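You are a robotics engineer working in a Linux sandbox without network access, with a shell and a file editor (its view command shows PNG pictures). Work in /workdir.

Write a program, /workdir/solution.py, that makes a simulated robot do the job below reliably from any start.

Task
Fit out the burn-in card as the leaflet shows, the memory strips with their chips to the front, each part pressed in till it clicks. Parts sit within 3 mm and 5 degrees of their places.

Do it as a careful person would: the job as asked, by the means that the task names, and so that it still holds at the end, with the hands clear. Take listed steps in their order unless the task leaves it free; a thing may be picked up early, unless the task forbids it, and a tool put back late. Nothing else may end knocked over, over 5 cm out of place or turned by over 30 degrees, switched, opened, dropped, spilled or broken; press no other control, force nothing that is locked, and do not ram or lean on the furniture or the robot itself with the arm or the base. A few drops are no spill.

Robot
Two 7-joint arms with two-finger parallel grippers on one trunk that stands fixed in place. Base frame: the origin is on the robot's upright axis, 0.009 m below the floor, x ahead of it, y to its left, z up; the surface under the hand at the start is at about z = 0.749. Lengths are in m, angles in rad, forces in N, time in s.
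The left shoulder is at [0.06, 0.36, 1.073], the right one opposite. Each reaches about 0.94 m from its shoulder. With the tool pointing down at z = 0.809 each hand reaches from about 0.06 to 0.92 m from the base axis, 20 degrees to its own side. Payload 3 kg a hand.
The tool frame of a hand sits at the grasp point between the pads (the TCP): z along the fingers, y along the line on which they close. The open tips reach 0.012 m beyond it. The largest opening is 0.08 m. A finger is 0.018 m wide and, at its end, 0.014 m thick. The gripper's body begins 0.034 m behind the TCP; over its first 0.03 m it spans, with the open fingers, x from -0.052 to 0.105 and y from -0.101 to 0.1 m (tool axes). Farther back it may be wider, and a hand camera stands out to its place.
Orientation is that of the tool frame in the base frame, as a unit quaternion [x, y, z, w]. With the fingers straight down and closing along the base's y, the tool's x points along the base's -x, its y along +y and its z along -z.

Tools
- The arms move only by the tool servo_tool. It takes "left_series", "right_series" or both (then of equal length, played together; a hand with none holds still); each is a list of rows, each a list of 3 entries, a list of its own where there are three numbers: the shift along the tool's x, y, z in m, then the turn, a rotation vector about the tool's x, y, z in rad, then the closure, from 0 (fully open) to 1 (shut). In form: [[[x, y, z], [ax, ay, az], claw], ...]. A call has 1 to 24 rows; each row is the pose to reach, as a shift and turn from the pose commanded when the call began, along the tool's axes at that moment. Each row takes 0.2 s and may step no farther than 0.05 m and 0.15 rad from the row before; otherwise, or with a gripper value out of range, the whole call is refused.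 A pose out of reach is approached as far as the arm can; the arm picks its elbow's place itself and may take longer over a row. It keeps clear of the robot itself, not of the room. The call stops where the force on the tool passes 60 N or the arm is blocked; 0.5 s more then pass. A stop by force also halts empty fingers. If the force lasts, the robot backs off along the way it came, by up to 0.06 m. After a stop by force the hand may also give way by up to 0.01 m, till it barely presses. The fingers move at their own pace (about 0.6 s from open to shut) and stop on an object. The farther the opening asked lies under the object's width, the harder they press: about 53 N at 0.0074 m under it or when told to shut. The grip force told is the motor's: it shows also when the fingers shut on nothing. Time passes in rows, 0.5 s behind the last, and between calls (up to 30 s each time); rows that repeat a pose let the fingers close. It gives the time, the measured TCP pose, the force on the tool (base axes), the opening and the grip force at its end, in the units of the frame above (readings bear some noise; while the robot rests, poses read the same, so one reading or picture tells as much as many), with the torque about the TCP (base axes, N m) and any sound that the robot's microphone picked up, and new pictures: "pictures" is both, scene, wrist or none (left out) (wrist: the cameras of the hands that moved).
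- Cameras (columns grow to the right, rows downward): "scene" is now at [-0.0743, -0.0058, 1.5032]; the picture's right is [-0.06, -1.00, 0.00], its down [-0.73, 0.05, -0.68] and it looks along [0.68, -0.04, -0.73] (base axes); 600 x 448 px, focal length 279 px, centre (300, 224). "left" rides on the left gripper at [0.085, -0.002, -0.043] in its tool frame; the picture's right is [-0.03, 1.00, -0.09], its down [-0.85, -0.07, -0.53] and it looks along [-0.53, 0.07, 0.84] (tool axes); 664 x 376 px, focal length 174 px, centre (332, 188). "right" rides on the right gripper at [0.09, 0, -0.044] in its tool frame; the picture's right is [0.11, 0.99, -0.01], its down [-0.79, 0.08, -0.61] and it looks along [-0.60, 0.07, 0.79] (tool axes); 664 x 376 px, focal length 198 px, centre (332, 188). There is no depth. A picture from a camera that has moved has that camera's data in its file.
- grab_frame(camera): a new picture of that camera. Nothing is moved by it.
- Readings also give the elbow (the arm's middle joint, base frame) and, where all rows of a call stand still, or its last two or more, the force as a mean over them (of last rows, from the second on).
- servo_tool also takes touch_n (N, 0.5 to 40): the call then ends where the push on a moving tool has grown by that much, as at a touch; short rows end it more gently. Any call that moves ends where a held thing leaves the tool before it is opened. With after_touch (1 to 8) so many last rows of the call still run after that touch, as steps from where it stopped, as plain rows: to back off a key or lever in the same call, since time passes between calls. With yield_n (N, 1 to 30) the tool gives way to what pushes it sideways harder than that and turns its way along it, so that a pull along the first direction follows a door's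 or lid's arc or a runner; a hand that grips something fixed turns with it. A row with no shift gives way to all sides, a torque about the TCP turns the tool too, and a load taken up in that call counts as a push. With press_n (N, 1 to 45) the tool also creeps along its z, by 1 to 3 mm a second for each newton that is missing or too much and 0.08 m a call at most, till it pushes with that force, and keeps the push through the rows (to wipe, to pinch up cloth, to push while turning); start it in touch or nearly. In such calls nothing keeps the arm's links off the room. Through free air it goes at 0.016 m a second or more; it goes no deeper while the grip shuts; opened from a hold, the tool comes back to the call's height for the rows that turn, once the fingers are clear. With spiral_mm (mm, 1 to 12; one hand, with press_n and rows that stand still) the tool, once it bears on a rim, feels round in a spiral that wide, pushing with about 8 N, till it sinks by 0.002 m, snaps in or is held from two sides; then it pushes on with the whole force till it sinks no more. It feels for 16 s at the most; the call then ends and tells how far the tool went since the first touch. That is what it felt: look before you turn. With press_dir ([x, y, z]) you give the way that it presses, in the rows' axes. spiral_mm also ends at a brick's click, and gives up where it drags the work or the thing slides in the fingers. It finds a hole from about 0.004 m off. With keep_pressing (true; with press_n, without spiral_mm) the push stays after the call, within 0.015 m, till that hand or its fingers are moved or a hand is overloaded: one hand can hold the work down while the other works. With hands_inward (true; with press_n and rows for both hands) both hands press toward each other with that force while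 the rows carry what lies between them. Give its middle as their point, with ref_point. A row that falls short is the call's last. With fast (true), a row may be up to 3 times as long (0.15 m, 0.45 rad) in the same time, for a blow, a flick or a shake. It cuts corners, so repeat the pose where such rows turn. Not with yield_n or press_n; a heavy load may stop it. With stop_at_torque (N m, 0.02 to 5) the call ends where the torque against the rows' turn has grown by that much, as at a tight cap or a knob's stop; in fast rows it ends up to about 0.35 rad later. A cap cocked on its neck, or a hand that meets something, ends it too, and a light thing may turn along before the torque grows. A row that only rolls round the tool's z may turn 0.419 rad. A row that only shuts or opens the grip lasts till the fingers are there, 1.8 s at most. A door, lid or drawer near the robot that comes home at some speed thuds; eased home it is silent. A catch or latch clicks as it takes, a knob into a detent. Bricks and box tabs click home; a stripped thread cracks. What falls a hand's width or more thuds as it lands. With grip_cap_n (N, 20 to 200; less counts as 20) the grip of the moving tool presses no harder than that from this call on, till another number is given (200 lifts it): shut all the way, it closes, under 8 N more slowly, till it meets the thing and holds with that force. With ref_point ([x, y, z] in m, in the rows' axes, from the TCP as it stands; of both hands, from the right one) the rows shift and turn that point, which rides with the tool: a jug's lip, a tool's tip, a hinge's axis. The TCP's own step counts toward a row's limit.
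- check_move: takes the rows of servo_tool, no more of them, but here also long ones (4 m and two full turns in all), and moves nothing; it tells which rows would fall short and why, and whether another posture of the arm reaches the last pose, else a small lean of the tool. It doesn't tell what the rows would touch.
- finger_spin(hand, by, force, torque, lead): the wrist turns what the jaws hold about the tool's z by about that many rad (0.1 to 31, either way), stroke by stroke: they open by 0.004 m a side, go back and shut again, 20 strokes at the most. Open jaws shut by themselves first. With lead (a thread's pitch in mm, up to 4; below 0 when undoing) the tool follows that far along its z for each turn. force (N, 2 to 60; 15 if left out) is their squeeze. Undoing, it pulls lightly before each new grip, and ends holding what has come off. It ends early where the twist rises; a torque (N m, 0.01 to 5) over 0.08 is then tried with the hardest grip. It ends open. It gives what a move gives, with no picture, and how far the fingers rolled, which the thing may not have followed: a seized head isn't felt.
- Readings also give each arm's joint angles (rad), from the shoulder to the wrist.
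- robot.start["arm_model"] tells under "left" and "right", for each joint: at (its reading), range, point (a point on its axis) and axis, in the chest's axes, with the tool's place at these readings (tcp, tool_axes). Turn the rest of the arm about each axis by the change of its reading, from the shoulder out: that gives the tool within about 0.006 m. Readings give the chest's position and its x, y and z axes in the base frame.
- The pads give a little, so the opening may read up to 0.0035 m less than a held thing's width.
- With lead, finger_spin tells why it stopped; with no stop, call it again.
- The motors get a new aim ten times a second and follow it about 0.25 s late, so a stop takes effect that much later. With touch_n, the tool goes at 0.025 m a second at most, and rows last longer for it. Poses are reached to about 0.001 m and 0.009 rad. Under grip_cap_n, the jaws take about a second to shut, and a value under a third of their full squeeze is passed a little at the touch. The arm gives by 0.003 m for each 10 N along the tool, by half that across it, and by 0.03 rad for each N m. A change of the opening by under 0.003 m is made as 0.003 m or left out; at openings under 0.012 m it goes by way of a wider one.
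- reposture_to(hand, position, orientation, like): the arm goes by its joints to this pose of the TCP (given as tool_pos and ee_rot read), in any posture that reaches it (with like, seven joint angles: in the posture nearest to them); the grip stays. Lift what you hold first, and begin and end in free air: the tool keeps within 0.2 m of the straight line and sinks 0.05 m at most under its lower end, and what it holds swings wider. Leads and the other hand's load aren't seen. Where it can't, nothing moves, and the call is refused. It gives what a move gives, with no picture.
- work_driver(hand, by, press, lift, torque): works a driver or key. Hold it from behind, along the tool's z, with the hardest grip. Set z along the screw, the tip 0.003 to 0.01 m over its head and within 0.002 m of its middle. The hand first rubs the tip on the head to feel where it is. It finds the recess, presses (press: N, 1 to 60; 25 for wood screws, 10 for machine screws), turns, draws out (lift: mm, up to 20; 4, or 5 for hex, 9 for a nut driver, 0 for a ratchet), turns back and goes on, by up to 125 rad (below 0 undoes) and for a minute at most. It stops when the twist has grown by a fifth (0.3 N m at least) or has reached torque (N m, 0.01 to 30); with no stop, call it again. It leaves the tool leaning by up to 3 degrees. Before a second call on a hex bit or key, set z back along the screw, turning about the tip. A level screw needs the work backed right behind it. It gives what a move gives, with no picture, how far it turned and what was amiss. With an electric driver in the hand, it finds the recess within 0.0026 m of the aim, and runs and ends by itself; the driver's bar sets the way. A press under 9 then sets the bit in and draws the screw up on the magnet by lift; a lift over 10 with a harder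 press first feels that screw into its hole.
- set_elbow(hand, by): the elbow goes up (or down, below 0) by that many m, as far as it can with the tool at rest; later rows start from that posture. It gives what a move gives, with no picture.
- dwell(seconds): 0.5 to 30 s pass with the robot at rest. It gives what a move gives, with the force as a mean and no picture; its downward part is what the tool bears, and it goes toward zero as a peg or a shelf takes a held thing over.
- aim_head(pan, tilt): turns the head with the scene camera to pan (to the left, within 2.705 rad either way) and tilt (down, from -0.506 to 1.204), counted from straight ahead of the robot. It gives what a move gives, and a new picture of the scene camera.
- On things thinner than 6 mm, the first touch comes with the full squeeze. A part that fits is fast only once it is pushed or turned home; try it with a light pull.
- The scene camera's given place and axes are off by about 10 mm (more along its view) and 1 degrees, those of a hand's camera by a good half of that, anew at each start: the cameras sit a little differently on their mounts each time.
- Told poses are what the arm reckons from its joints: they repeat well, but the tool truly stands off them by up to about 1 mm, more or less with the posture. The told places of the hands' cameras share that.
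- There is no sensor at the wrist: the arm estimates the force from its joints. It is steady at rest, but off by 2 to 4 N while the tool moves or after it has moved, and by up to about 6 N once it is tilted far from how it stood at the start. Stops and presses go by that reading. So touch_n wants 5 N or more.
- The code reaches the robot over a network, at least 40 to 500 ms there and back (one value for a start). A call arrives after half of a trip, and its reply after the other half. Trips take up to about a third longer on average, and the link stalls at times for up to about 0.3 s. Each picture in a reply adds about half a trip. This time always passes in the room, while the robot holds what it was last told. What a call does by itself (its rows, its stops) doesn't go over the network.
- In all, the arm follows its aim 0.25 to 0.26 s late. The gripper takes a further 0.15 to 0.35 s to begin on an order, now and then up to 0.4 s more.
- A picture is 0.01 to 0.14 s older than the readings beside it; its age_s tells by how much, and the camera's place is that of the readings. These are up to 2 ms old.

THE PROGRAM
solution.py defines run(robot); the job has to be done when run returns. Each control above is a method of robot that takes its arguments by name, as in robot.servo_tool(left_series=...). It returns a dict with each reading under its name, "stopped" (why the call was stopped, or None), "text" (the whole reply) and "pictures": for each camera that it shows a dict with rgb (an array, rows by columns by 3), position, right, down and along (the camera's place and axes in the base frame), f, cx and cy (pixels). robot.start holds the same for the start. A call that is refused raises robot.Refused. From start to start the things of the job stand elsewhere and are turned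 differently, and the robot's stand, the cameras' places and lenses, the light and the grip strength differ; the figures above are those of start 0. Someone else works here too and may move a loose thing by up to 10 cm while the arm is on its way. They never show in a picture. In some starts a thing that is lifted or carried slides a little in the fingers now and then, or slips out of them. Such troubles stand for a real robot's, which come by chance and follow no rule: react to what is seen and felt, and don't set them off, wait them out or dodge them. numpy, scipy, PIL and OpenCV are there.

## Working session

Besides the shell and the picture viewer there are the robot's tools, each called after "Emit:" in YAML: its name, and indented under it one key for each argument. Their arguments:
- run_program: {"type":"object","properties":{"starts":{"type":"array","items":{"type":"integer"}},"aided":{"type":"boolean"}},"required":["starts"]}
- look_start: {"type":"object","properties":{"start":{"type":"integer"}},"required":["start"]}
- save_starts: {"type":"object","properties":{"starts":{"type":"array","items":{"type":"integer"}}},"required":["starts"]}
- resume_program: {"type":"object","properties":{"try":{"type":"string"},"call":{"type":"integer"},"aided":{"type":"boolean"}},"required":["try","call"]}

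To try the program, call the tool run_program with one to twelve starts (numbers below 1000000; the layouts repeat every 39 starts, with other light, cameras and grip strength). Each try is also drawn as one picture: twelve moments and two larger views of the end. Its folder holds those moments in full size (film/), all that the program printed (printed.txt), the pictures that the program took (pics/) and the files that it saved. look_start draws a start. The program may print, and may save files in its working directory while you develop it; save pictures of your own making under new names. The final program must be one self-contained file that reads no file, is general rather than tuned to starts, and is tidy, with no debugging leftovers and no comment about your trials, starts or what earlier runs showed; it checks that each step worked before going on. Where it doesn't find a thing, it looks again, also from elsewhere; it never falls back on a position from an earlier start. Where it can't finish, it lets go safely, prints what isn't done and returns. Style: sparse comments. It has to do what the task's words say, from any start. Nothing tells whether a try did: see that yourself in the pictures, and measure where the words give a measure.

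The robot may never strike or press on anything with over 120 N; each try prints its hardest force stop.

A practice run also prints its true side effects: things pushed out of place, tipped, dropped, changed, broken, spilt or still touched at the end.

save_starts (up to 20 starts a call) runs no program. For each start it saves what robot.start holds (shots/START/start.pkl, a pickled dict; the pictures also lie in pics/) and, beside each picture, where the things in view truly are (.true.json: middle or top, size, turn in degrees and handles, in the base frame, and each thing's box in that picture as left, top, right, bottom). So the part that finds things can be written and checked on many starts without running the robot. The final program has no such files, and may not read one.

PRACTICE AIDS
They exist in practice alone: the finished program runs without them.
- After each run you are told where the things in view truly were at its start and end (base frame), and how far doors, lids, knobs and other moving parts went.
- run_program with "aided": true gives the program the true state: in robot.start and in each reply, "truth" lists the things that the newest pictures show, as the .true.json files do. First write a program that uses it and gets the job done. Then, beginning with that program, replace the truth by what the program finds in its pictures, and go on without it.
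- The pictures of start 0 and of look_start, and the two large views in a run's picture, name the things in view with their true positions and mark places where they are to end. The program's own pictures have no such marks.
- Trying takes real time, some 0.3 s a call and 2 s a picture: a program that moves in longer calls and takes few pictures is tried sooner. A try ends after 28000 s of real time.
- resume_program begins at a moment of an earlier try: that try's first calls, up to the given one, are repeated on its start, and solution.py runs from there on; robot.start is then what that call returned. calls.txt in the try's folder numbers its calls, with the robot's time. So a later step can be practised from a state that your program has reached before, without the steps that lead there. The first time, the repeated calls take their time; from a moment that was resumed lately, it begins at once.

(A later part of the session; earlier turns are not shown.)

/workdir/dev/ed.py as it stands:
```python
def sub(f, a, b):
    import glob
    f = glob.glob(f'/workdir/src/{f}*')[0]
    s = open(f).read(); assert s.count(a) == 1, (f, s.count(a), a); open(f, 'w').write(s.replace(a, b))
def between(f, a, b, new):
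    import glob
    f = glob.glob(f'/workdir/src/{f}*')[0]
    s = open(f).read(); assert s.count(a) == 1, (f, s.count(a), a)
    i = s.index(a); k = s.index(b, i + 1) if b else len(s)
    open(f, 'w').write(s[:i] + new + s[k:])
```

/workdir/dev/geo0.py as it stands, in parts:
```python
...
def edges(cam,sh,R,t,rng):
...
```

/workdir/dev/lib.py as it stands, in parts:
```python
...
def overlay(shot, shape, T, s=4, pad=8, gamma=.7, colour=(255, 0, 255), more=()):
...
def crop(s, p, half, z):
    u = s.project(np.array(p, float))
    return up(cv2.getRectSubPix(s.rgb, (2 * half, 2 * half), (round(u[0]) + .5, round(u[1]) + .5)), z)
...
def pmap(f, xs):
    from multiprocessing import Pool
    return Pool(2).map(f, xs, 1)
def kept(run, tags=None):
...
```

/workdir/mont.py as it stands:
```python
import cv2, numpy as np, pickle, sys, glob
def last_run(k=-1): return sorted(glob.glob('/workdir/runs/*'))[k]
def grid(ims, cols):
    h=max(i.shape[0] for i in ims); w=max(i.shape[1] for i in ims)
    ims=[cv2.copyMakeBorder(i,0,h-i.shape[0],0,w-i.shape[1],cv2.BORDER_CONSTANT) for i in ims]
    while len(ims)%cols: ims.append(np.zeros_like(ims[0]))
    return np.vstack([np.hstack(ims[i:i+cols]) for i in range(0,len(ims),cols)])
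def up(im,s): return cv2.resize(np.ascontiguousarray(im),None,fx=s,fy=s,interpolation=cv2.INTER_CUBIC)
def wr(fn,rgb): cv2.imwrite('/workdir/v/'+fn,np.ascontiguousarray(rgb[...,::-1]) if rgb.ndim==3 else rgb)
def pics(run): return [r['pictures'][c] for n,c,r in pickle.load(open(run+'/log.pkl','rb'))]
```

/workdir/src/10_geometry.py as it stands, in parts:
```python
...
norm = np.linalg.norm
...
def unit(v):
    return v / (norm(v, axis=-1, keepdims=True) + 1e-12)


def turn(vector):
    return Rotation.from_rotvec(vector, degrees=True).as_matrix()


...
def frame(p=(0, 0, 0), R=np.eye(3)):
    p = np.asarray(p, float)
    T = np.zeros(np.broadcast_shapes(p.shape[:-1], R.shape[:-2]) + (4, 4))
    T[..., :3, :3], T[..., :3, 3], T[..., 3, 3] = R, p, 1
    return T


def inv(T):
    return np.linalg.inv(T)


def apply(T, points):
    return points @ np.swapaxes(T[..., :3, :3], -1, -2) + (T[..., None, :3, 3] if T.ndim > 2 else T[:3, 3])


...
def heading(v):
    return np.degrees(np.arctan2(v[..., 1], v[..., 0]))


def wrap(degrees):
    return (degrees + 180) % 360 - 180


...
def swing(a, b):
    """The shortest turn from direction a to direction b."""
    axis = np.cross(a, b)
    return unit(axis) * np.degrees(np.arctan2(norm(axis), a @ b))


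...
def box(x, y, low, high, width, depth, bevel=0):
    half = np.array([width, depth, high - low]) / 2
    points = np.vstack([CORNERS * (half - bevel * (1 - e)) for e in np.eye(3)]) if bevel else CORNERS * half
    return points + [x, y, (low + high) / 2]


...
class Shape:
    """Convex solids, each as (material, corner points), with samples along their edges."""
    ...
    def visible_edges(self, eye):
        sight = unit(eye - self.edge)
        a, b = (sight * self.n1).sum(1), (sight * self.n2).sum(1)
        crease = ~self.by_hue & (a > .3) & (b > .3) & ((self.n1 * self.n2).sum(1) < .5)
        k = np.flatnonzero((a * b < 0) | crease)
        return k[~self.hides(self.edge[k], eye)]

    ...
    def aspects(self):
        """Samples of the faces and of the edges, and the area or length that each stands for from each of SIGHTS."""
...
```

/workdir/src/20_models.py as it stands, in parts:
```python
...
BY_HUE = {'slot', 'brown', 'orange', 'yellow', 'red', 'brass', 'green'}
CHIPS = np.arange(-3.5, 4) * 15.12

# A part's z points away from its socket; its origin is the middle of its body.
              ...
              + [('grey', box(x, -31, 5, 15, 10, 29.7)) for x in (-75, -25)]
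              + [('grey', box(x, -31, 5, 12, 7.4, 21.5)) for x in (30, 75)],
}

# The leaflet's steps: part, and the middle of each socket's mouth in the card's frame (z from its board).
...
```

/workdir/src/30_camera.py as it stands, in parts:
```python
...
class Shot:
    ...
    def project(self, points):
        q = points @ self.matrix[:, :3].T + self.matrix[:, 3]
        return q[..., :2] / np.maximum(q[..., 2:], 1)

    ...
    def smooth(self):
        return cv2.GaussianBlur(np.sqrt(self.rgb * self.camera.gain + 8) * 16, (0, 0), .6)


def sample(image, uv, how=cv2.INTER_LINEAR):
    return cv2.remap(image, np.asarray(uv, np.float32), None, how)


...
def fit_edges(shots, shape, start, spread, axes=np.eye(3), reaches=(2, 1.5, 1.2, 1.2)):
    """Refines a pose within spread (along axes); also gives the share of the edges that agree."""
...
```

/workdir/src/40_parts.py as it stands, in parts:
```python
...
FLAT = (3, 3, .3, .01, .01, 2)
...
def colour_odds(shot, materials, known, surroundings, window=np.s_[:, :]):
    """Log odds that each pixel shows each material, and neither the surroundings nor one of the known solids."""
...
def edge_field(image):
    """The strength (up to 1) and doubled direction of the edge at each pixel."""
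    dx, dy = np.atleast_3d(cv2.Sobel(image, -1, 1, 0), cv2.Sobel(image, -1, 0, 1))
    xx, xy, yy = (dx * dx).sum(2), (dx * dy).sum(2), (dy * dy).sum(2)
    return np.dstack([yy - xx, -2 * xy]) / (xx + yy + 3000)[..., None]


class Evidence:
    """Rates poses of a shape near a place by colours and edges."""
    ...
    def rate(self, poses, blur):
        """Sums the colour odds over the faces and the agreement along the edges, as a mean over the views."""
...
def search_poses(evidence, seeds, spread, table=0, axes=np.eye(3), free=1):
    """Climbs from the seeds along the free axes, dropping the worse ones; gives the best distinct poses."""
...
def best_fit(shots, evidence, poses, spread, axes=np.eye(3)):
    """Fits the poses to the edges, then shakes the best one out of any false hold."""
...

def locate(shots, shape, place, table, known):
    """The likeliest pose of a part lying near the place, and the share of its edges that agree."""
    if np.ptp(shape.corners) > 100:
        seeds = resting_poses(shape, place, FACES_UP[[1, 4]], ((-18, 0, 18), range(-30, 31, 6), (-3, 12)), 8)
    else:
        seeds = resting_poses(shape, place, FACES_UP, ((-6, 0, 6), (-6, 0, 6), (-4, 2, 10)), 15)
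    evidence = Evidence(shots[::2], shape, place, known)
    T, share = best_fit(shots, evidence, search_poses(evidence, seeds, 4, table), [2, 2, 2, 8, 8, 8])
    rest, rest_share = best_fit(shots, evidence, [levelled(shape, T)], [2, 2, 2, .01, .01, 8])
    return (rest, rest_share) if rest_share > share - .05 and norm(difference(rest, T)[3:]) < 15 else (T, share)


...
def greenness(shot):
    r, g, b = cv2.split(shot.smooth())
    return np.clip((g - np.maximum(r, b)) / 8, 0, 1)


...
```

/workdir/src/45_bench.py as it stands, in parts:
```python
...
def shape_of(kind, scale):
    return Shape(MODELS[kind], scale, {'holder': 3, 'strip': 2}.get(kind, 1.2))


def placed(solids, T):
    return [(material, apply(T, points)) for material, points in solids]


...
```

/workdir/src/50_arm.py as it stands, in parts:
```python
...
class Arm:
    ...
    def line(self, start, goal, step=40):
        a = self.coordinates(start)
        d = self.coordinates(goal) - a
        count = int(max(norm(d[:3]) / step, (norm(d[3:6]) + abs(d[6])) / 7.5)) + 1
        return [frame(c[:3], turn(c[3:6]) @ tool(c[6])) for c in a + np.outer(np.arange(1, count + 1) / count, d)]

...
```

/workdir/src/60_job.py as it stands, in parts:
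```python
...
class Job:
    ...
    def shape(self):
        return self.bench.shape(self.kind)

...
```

View /workdir/v/t.png

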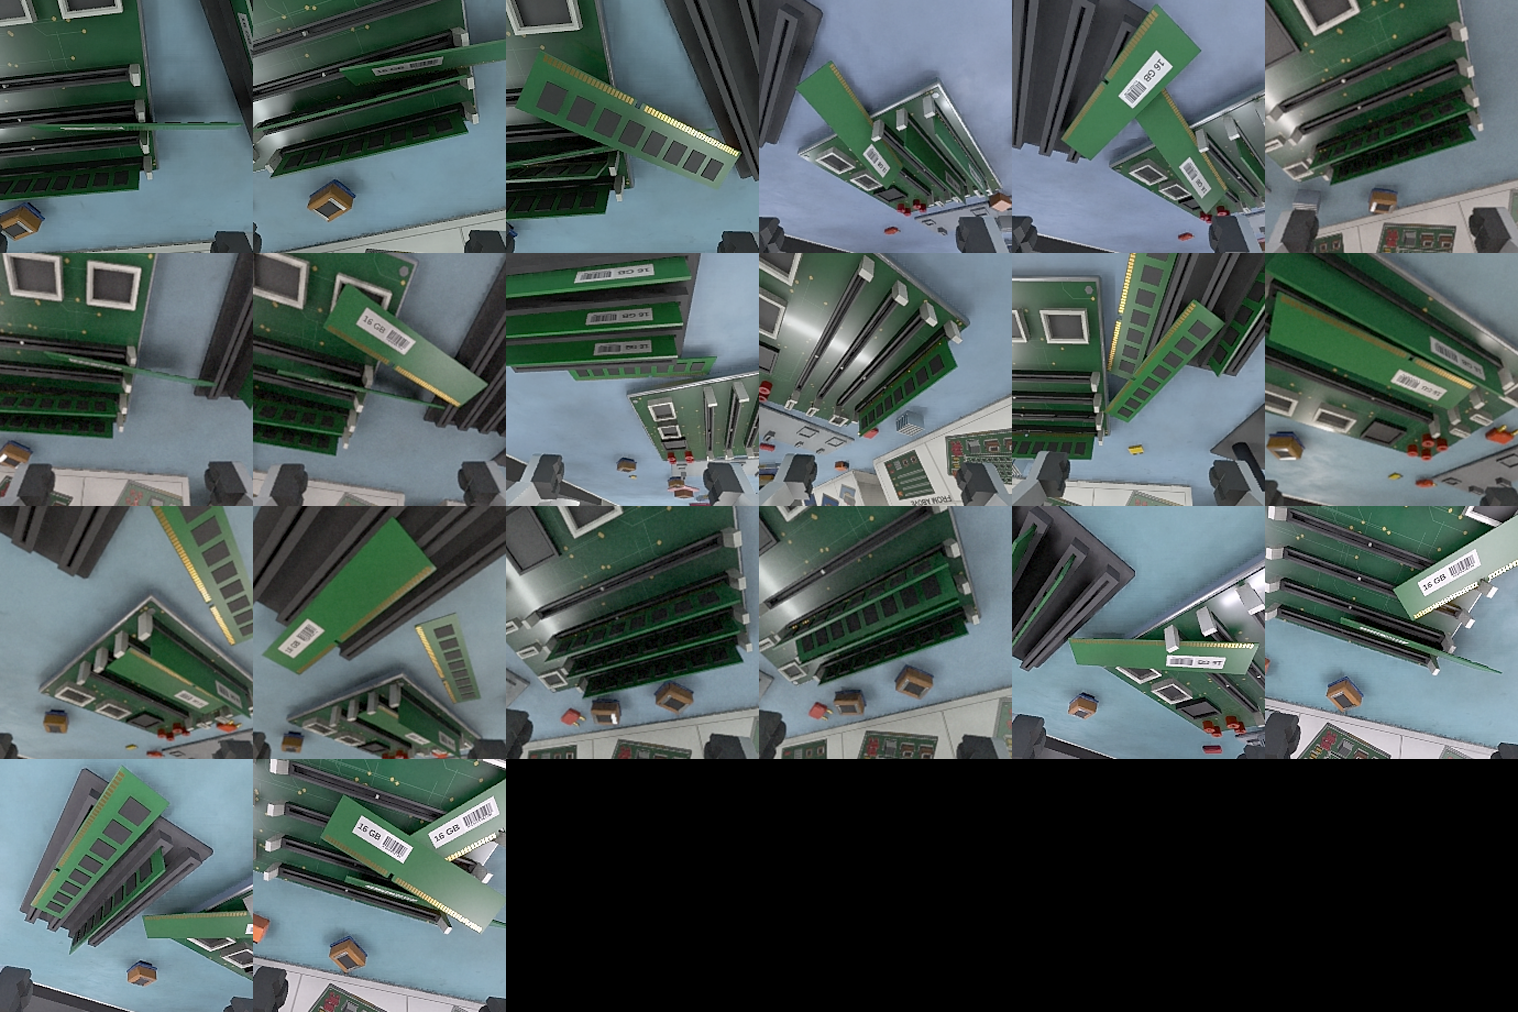

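```bash
cd /workdir/dev && python3 - <<'E'
from ed import *
sub('20',"""              + [('grey', box(x, -31, 5, 12, 7.4, 21.5)) for x in (30, 75)],
""","""              + [('grey', box(x, -31, 5, 12, 7.4, 21.5)) for x in (30, 75)],
    'rack': [('dark', box(0, 0, 0, 4.8, 154.4, 99.5))] + [('dark', box(0, y, 4.8, 15.4, 144, 10.2)) for y in RACK_SLOTS],
""")
sub('20',"""CHIPS = np.arange(-3.5, 4) * 15.12
""","""CHIPS, RACK_SLOTS = np.arange(-3.5, 4) * 15.12, np.arange(-1.5, 2) * 24
""")
sub('40',"""def locate(shots, shape, place, table, known):
""","""def long_edges(shots, place, table, scene):
    \"\"\"Straight edges in space near the place that aren't the scene's, each as its two ends; the clearest first.\"\"\"
    fields, lines = [], []
    for shot in shots:
        others = np.ones_like(shot.open)
        k = scene.visible_edges(shot.eye)
        marks = shot.project(scene.edge[k, None] + scene.along[k, None] * [[-1], [1]] * scene.spacing / 2)
        cv2.polylines(others, np.clip(marks * 16, -3e5, 3e5).astype(np.int32), False, 0, 2, shift=4)
        beside_green = cv2.dilate(greenness(shot), None)
        fields.append(cv2.blur(edge_field(shot.smooth()) * (others * shot.open * beside_green)[..., None], (3, 3)))
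    heights = table + np.array(list(itertools.product(np.arange(0, 76, 1.5), repeat=2)))
    shares = np.linspace([1, 0], [0, 1], 16)
    for shot in shots[::2]:
        for channel in cv2.split(np.minimum(shot.smooth(), 255).astype(np.uint8))[1:]:
            segments = cv2.createLineSegmentDetector().detect(channel)[0].reshape(-1, 2, 2)
            for segment in segments[norm(segments[:, 0] - segments[:, 1], axis=1) > 30]:
                rays = np.c_[segment, [1, 1]] @ inv(shot.matrix[:, :3]).T
                ends = shot.eye + ((heights - shot.eye[2]) / np.minimum(rays[:, 2], -.01))[..., None] * rays
                spans = ends[:, 1] - ends[:, 0]
                ends = ends[(abs(unit(spans)[:, 2]) < .6) & (norm(spans, axis=1) < 145) & (norm(ends.mean(1) - place, axis=1) < 110)]
                if not len(ends):
                    continue
                scores = 0
                for other, field in zip(shots, fields):
                    uv = other.project(shares @ ends)
                    du, dv = unit(uv[:, -1] - uv[:, 0]).T
                    scores += (sample(field, uv).mean(1) * np.c_[du * du - dv * dv, 2 * du * dv]).sum(1)
                best = ends[scores.argmax()]
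                lines.append((scores.max() * norm(best[1] - best[0]) ** .5, best))
    return [ends for _, ends in sorted(lines, key=lambda line: -line[0])]


def poses_along(shape, ends):
    \"\"\"Poses of a strip with one of its long edges on the line between the ends.\"\"\"
    half, span = shape.corners.max(0), ends[1] - ends[0]
    slides = np.outer((-1, 0, 1), X) * max(half[0] - norm(span) / 2, 3)
    hinges = frame(ends.mean(0), turn(swing(X, unit(span)))) @ frame(slides[:, None], turn(np.outer(range(0, 360, 12), X)))
    ways = frame(half[2] * Z, turn([0 * X, 180 * X, 180 * Y, 180 * Z]))
    return (hinges[:, :, None] @ ways).reshape(-1, 4, 4)


def locate(shots, shape, place, table, known):
""")
E
cat > stray.py <<'E'
from lib import *
D=[]
for r in sorted(glob.glob('/workdir/runs/026*')):
    if not os.path.exists(r+'/kept.pkl'): continue
    sc,K=kept(r,['drop'])
    D+=[(r[-2:],sc,*k) for k in K]
def prep(i):
    name,sc,S,place,table,known,truth=D[i]
    for t in truth:
        if t['name']=='memory strip holder':
            T=frame([*np.array(t['centre'][:2])*1000,table],turn(Z*(t['yaw']+90)))
            T,_=fit_edges(S,shape_of('rack',sc),T,FLAT); known=known+placed(shape_of('rack',sc).solids,T)
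    return name,sc,S,place,table,known,[t for t in truth if t['name']=='memory strip']
def err(T,truth):
    t=min(truth,key=lambda t:norm(np.array(t['centre'])*1000-T[:3,3]))
    return f"{(np.array(t['centre'])*1000-T[:3,3]).round(1)} yaw {wrap(t['yaw']-heading(T[:3,0])):.0f} tilt {t['tilt']}/{np.degrees(np.arccos(T[2,2])):.0f}"
E
cat > t.py <<'E'
from stray import *
def f(i):
    name,sc,S,place,table,known,truth=prep(i); shape=shape_of('strip',sc); t0=time.time()
    L=long_edges(S,place,table,Shape(known,spacing=4)); t1=time.time()
    seeds=np.vstack([poses_along(shape,e) for e in L[:25]])
    ev=Evidence(S[::2],shape,place,known)
    T,share=best_fit(S,ev,search_poses(ev,seeds,3,table),[2,2,2,8,8,8])
    print(i,name,len(L),round(t1-t0,1),round(time.time()-t1,1),round(share,2),ev.rate(T[None],.7).round(),err(T,truth),(T[:2,3]-place[:2]).round(),flush=True)
    return cv2.resize(overlay(S[2],shape,T,2),None,fx=.6,fy=.6,interpolation=cv2.INTER_AREA)[:250,:300]
wr('t.png',grid(pmap(f,range(len(D))),5))
E
python3 t.py | sort -n
```

```text
0 39 397 3.2 1.8 0.63 [3999.] [1.1 0.1 0.1] yaw -1 tilt 37/30 [3. 8.]
1 39 361 2.8 1.8 0.56 [3500.] [ 0.4  0.3 -0.7] yaw -0 tilt 23/21 [-21.  -9.]
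2 39 372 3.0 1.0 0.42 [1048.] [1.4 6.9 3.5] yaw -2 tilt 23/27 [ 14. -92.]
3 40 270 2.4 1.4 0.68 [2053.] [0.4 0.1 0. ] yaw -1 tilt 36/37 [-26.  -7.]
4 40 291 2.6 1.2 0.72 [3325.] [-0.  -0.3  0.2] yaw -0 tilt 71/76 [ 2. 29.]
5 44 227 2.2 1.5 0.49 [698.] [ 2.7 -1.  -1. ] yaw 1 tilt 11/4 [-2. -8.]
6 44 222 2.2 1.5 0.64 [2853.] [ 0.7 -0.   0.2] yaw -0 tilt 37/36 [-6.  5.]
7 44 286 2.6 1.0 0.64 [3155.] [-0.1 -1.7 -0.8] yaw 0 tilt 41/40 [ 6. -6.]
8 46 217 2.2 1.0 0.81 [2669.] [ 0.2 -0.1  0.4] yaw -0 tilt 75/75 [ 4. -3.]
9 46 234 2.3 1.6 0.65 [2431.] [-0.4 -0.3 -0.1] yaw -1 tilt 7/3 [ 14. -11.]
10 46 244 2.2 0.5 0.85 [3598.] [-0.3 -0.5  0.1] yaw 0 tilt 91/94 [-1. 14.]
11 49 293 2.6 1.4 0.69 [1424.] [ 0.2 -0.8 -0.4] yaw -1 tilt 87/90 [0. 9.]
12 49 291 2.4 1.0 0.8 [2963.] [-0.2 -0.3  0.4] yaw -1 tilt 90/92 [ 66. -12.]
13 49 284 2.5 0.5 0.73 [3183.] [-0.  -0.8 -0.5] yaw -0 tilt 95/94 [-23.  21.]
14 51 303 2.6 1.5 0.57 [1102.] [ 2.3 -0.   0.6] yaw -0 tilt 0/0 [-11.   1.]
15 51 251 2.3 1.5 0.56 [616.] [ 1.9  0.5 -0.1] yaw -0 tilt 0/5 [-28. -16.]
16 52 342 2.7 1.5 0.47 [897.] [ 1.9 -6.3 -1.1] yaw 0 tilt 1/24 [-52.  71.]
17 52 295 2.5 1.4 0.41 [1319.] [-8.3 34.2 12.4] yaw -2 tilt 36/170 [22. -8.]
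18 52 259 2.1 1.0 0.64 [2387.] [ 2.   0.4 -0.4] yaw -0 tilt 0/1 [-28.   0.]
19 52 299 2.3 1.1 0.39 [847.] [-11.9  51.9  23.9] yaw 180 tilt 36/20 [ 19. -12.]
```

```bash
cd /workdir/dev && cat > t2.py <<'E'
from stray import *
ims=[]
for i in (2,16,17,19):
    name,sc,S,place,table,known,truth=prep(i)
    print(place.round(),[(np.array(t['centre'])*1000-place).round() for t in truth])
    L=long_edges(S,place,table,Shape(known,spacing=4))
    for s in S[::2]:
        s.rgb=s.rgb.copy()
        for n,e in enumerate(L[:25]):
            a,b=s.project(e).round().astype(int); cv2.line(s.rgb,tuple(a),tuple(b),(255,0,255) if n<10 else (255,255,0),1)
        ims.append(crop(s,place+10*Z,150,1.2))
wr('t.png',grid(ims,3))
E
python3 t2.py
```

```text
[697. 142. 755.] [array([ 45., -88.,  25.]), array([ 15., -85.,  28.]), array([  8., -15.,  21.]), array([-5., 10., 29.])]
[591. 176. 744.] [array([-52., 113.,  16.]), array([-51.,  89.,  16.]), array([-50.,  65.,  16.]), array([ -2., -21.,  17.])]
[655. 110. 766.] [array([14., 26., -2.]), array([-115.,  156.,   -6.]), array([-114.,  132.,   -6.]), array([-66.,  45.,  -5.])]
[662.  96. 758.] [array([ 7., 40.,  6.]), array([-98., 181.,  -2.]), array([-21.,  19.,  12.]), array([-73.,  59.,   3.])]
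```

View /workdir/v/t.png

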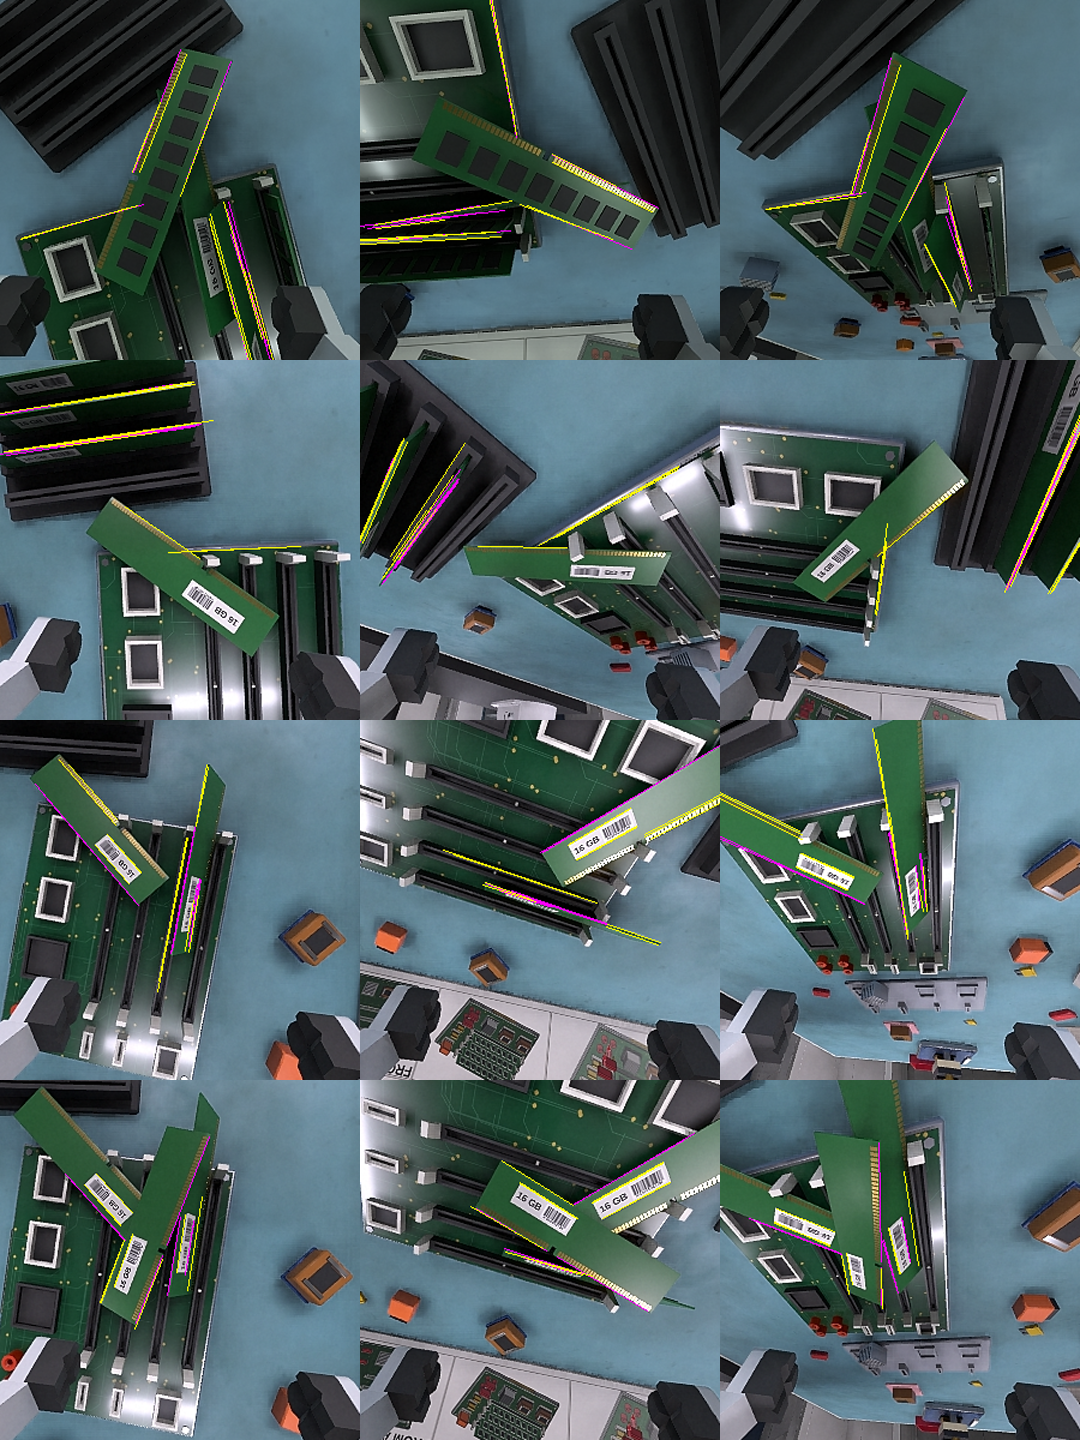

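```bash
cd /workdir/dev && python3 - <<'E'
from ed import *
between('40',"def long_edges(","def locate(shots",'''def doubled(directions):
    du, dv = np.moveaxis(unit(directions), -1, 0)
    return np.stack([du * du - dv * dv, 2 * du * dv], -1)


def new_edges(shot, scene):
    """The edge field beside green things, without the scene's edges."""
    field, k = edge_field(shot.smooth()), scene.visible_edges(shot.eye)
    marks = shot.project(scene.edge[k] + scene.along[k] * np.linspace(-.5, .5, 9)[:, None, None] * scene.spacing)
    u, v = np.moveaxis(np.clip(marks + .5, 0, np.subtract(shot.open.shape[::-1], 1)).astype(int), -1, 0)
    expected = np.zeros_like(field)
    expected[v, u] = doubled(marks[-1] - marks[0])
    new = (unit(field) * unit(cv2.blur(expected, (5, 5)))).sum(2) < .85
    return cv2.blur(field * (new * shot.open * cv2.dilate(greenness(shot), None))[..., None], (3, 3))


def long_edges(shots, place, table, scene):
    """Yields the two ends of straight edges near the place that aren't the scene's, the clearest first."""
    fields, lines = [new_edges(shot, scene) for shot in shots], []
    heights = table + np.array(list(itertools.product(np.arange(0, 76, 1.5), repeat=2)))
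    for shot in shots[::2]:
        r, g, b = cv2.split(shot.smooth())
        for channel in (g, 128 + 1.5 * (g - b)):
            segments = cv2.createLineSegmentDetector().detect(np.clip(channel, 0, 255).astype(np.uint8))[0].reshape(-1, 2, 2)
            for segment in segments[norm(segments[:, 0] - segments[:, 1], axis=1) > 30]:
                rays = np.c_[segment, [1, 1]] @ inv(shot.matrix[:, :3]).T
                ends = shot.eye + ((heights - shot.eye[2]) / np.minimum(rays[:, 2], -.01))[..., None] * rays
                spans = ends[:, 1] - ends[:, 0]
                ends = ends[(abs(unit(spans)[:, 2]) < .6) & (norm(spans, axis=1) < 145) & (norm(ends.mean(1) - place, axis=1) < 110)]
                if len(ends):
                    tracks = [other.project(np.linspace([1, 0], [0, 1], 16) @ ends) for other in shots]
                    scores = sum(sample(field, uv).mean(1) * doubled(uv[:, -1] - uv[:, 0]) for field, uv in zip(fields, tracks)).sum(1)
                    best = ends[scores.argmax()]
                    lines.append((scores.max() * norm(best[1] - best[0]) ** .5, best))
    ranked = np.array([ends for _, ends in sorted(lines, key=lambda line: -line[0])])
    while len(ranked):
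        a, b = ranked[0]
        yield a, b
        ranked = ranked[norm(np.cross(ranked - a, unit(b - a)), axis=2).max(1) > 2.5]


def poses_along(shape, a, b):
    """Poses of a strip in which one of its long edges runs through a and b."""
    half = shape.corners.max(0)
    spare = max(half[0] - norm(b - a) / 2, 0)
    slides = np.linspace(-X, X, int(spare / 8) + 1) * spare
    hinges = frame((a + b) / 2, turn(swing(X, b - a))) @ frame(slides[:, None], turn(np.outer(range(0, 360, 12), X)))
    return (hinges[:, :, None] @ frame(half[2] * Z, turn([0 * X, 180 * X, 180 * Y, 180 * Z]))).reshape(-1, 4, 4)


''')
E
cat > t.py <<'E'
from stray import *
def f(i):
    name,sc,S,place,table,known,truth=prep(i); shape=shape_of('strip',sc); t0=time.time()
    L=list(long_edges(S,place,table,Shape(known,spacing=4))); t1=time.time()
    seeds=np.vstack([poses_along(shape,*e) for e in L[:30]])
    ev=Evidence(S[::2],shape,place,known)
    T,share=best_fit(S,ev,search_poses(ev,seeds,3,table),[2,2,2,8,8,8])
    print(i,name,len(L),len(seeds),round(t1-t0,1),round(time.time()-t1,1),round(share,2),ev.rate(T[None],.7).round(),err(T,truth),(T[:2,3]-place[:2]).round(),flush=True)
    return T
pickle.dump(pmap(f,range(len(D))),open('/tmp/T.pkl','wb'))
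E
python3 t.py | sort -n
```

```text
0 39 192 14400 2.5 1.9 0.62 [3979.] [1.2 0.2 0.1] yaw -1 tilt 37/30 [2. 8.]
1 39 168 12240 2.3 1.8 0.54 [3315.] [ 0.3 -1.1 -1.2] yaw -1 tilt 23/22 [-21.  -7.]
2 39 180 17040 2.2 1.0 0.47 [1186.] [0.2 2.5 6.6] yaw -1 tilt 23/27 [ 15. -87.]
3 40 147 13440 1.9 1.4 0.68 [2067.] [0.4 0.1 0.2] yaw -1 tilt 36/37 [-26.  -7.]
4 40 168 17520 2.1 1.2 0.73 [3334.] [ 0.  -0.3  0.2] yaw -0 tilt 71/76 [ 2. 29.]
5 44 130 12240 1.7 1.5 0.64 [737.] [ 1.  -0.5 -0.9] yaw 0 tilt 11/11 [-1. -8.]
6 44 119 14640 1.8 1.5 0.62 [2842.] [ 0.7 -0.2  0.6] yaw -0 tilt 37/37 [-6.  6.]
7 44 132 16440 1.9 1.0 0.64 [3144.] [-0.2 -1.7 -0.9] yaw -0 tilt 41/40 [ 6. -5.]
8 46 117 9360 1.9 1.0 0.81 [2676.] [ 0.2 -0.1  0.3] yaw -0 tilt 75/75 [ 4. -3.]
9 46 129 15960 1.7 1.7 0.65 [2431.] [-0.4 -0.3 -0.1] yaw -1 tilt 7/3 [ 14. -11.]
10 46 125 13920 1.8 0.6 0.85 [3625.] [-0.3 -0.5  0.2] yaw 0 tilt 91/93 [-1. 14.]
11 49 133 16920 2.2 1.5 0.7 [1409.] [ 0.2 -0.9 -0.4] yaw -1 tilt 87/90 [-0.  9.]
12 49 145 12720 2.0 1.1 0.8 [2957.] [-0.2 -0.3  0.4] yaw -1 tilt 90/92 [ 66. -12.]
13 49 133 13320 1.9 0.5 0.73 [3173.] [-0.  -0.8 -0.5] yaw -0 tilt 95/95 [-23.  21.]
14 51 149 11880 2.1 1.5 0.52 [1303.] [ 2.8 -0.  -0.3] yaw 0 tilt 0/8 [-11.   1.]
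15 51 132 13200 1.7 1.6 0.64 [848.] [-3.4 -0.3 -5.2] yaw 180 tilt 46/138 [-12. -13.]
16 52 169 13800 2.2 1.5 0.46 [948.] [-0.6 -6.4 -0.9] yaw 0 tilt 1/24 [-49.  71.]
17 52 169 17160 2.0 1.6 0.44 [853.] [-10.6  47.9  16.2] yaw 179 tilt 36/14 [ 24. -22.]
18 52 129 15240 1.7 1.1 0.64 [2419.] [ 1.8  0.4 -0. ] yaw -0 tilt 0/0 [-28.   0.]
19 52 179 20520 2.0 1.1 0.39 [-554.] [-37.   28.4  15.6] yaw 162 tilt 110/7 [16. -9.]
```

```bash
cd /workdir/dev && cat > t2.py <<'E'
from stray import *
ims=[]
for i,j in ((2,3),(16,3),(17,0)):
    name,sc,S,place,table,known,truth=prep(i); shape=shape_of('strip',sc); t=truth[j]
    P=np.array([frame(np.array(t['centre'])*1000,turn(Z*t['yaw'])@turn(Y*p)@turn(X*r)) for p in range(-24,25,2) for r in range(0,360,6)])
    P=P[abs(np.degrees(np.arccos(P[:,2,2]))-t['tilt'])<5]
    ev=Evidence(S[::2],shape,place,known)
    T,sh=max((fit_edges(S,shape,T,[2,2,2,8,8,8]) for T in P),key=lambda f:f[1])
    print(sh,err(T,truth),ev.rate(T[None],.7),ev.rate(T[None],2),S[0].camera.gain)
    for s in S[::2]:
        ims.append(cv2.resize(overlay(s,shape,T,2),None,fx=.6,fy=.6,interpolation=cv2.INTER_AREA)[:250,:300])
        o=colour_odds(s,shape.materials,known,s.open)
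        f,m=shape.aspects[:2]; uv=s.project(apply(T,f))[None]
        print('  ',[(mat,sample(o[k].astype(np.float32),uv)[0][m==k].mean().round(2)) for k,mat in enumerate(shape.materials)],np.median(sample(s.rgb,uv)[0][m==1],0)*s.camera.gain)
wr('t.png',grid(ims,3))
E
python3 t2.py
```

```text
0.804919423240034 [-0.4  0.1 -0.5] yaw 0 tilt 72/74 [748.26] [-799.89] [1.46 1.4  1.48]
   [('dark', np.float32(-1.19)), ('green', np.float32(-0.63)), ('white', np.float32(-2.22))] [51.82 96.5  60.74]
   [('dark', np.float32(-1.22)), ('green', np.float32(-1.47)), ('white', np.float32(-2.3))] [64.23 90.91 66.67]
   [('dark', np.float32(-1.22)), ('green', np.float32(-0.56)), ('white', np.float32(-2.3))] [40.15 88.81 50.37]
0.6762225969645869 [ 1.4  0.3 -0.6] yaw -0 tilt 85/86 [11.35] [-920.83] [0.87 0.88 0.87]
   [('dark', np.float32(-2.29)), ('green', np.float32(-0.97)), ('white', np.float32(0.9))] [46.32 88.05 55.02]
   [('dark', np.float32(-2.3)), ('green', np.float32(-0.84)), ('white', np.float32(0.22))] [46.75 83.63 54.15]
   [('dark', np.float32(-2.29)), ('green', np.float32(-0.89)), ('white', np.float32(0.17))] [45.45 78.76 49.34]
0.584237165582068 [ 1.5 -0.9 -1.2] yaw -1 tilt 36/37 [1146.19] [466.69] [0.87 0.88 0.87]
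   [('dark', np.float32(-2.28)), ('green', np.float32(-0.26)), ('white', np.float32(-0.34))] [29.44 62.83 40.61]
   [('dark', np.float32(-2.3)), ('green', np.float32(-1.26)), ('white', np.float32(-0.91))] [55.84 84.96 67.25]
   [('dark', np.float32(-2.3)), ('green', np.float32(-0.87)), ('white', np.float32(0.18))] [41.56 87.61 54.59]
```

View /workdir/v/t.png

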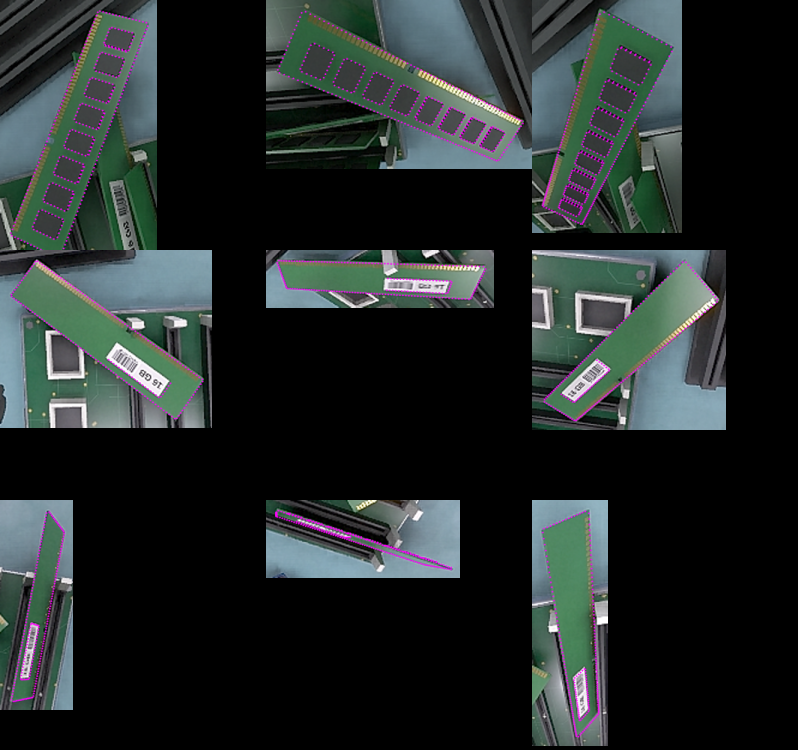

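```bash
cd /workdir/dev && cat kindstat.py && cat > t2.py <<'E'
from lib import *
for r in sorted(glob.glob('/workdir/runs/02[2-6]*')):
    if not os.path.exists(r+'/kept.pkl'): continue
    sc,K=kept(r,['strips']); out=[]
    for S,ss in K[:1]:
        for s in S[:2]:
            T=min(ss,key=lambda T:norm(T[:3,3]-s.eye))
            P=apply(T,np.array([(x,0,12) for x in range(-50,51,5)]))
            out.append((np.median(sample(s.rgb,s.project(P)[None])[0],0)*s.camera.gain).round())
    print(r[-10:],*out)
E
python3 t2.py
```

```text
import re,glob,sys
for f in sorted(glob.glob(f'runs/{sys.argv[2]}*/log.txt')):
    kind=None;s=''
    for l in open(f):
        m=re.match(r'(\w+) \(.*\) t ',l)
        if m:
            if s: print(f[5:8],f[14:-8],s)
            kind=m[1];s=''
        if kind!=sys.argv[1]: continue
        if m:=re.match(r'  pick (\w)\w+ ([\d.]+) (rough)? ?w (\d+) tilt \d+ grip \[(.*?)\].*tilt (\S+)',l): s+=f"p{m[2]}{'R' if m[3] else ''} w{m[4]} {[round(float(x)) for x in m[5].split()]} {m[6]} ".replace(', ',',')
        if m:=re.match(r'  closed (\S+) (\S+)',l): s+=f'c{m[2]} '
        if m:=re.match(r'  offer .*tilt (\S+)',l): s+=f'o{m[1]} '
        if m:=re.match(r'  touch .*tilt (\d+)',l): s+=f'x{m[1]}'
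        if m:=re.match(r'  pressed (\w)',l): s+=m[1]+' '
        if l.startswith('TROUBLE'): s+=l[8:22]
022_start2 [26. 58. 39.] [26. 73. 45.]
022_start3 [23. 50. 37.] [23. 58. 41.]
022_start4 [23. 82. 35.] [51. 97. 60.]
022_start5 [23. 70. 51.] [ 45. 104.  76.]
23_start10 [24. 70. 43.] [36. 86. 56.]
23_start11 [25. 54. 37.] [17. 48. 29.]
023_start6 [26. 73. 48.] [39. 98. 62.]
023_start7 [45. 89. 63.] [35. 73. 48.]
023_start8 [20. 66. 42.] [20. 64. 44.]
023_start9 [ 55. 105.  81.] [26. 71. 48.]
24_start12 [25. 79. 41.] [18. 53. 31.]
24_start13 [23. 69. 43.] [22. 70. 44.]
24_start14 [24. 56. 30.] [33. 79. 42.]
024_start9 [28. 78. 56.] [24. 72. 47.]
25_start15 [ 48. 105.  69.] [21. 50. 34.]
25_start16 [ 53. 103.  68.] [ 63. 104.  75.]
25_start17 [ 54. 119.  75.] [44. 88. 60.]
25_start18 [22. 60. 39.] [24. 69. 41.]
26_start39 [13. 55. 28.] [16. 63. 34.]
26_start40 [34. 79. 48.] [28. 70. 41.]
26_start44 [40. 69. 49.] [44. 89. 58.]
26_start46 [ 97. 134. 105.] [30. 74. 45.]
26_start49 [17. 61. 29.] [25. 75. 37.]
26_start51 [27. 78. 46.] [18. 51. 35.]
26_start52 [29. 65. 41.] [26. 63. 39.]
```

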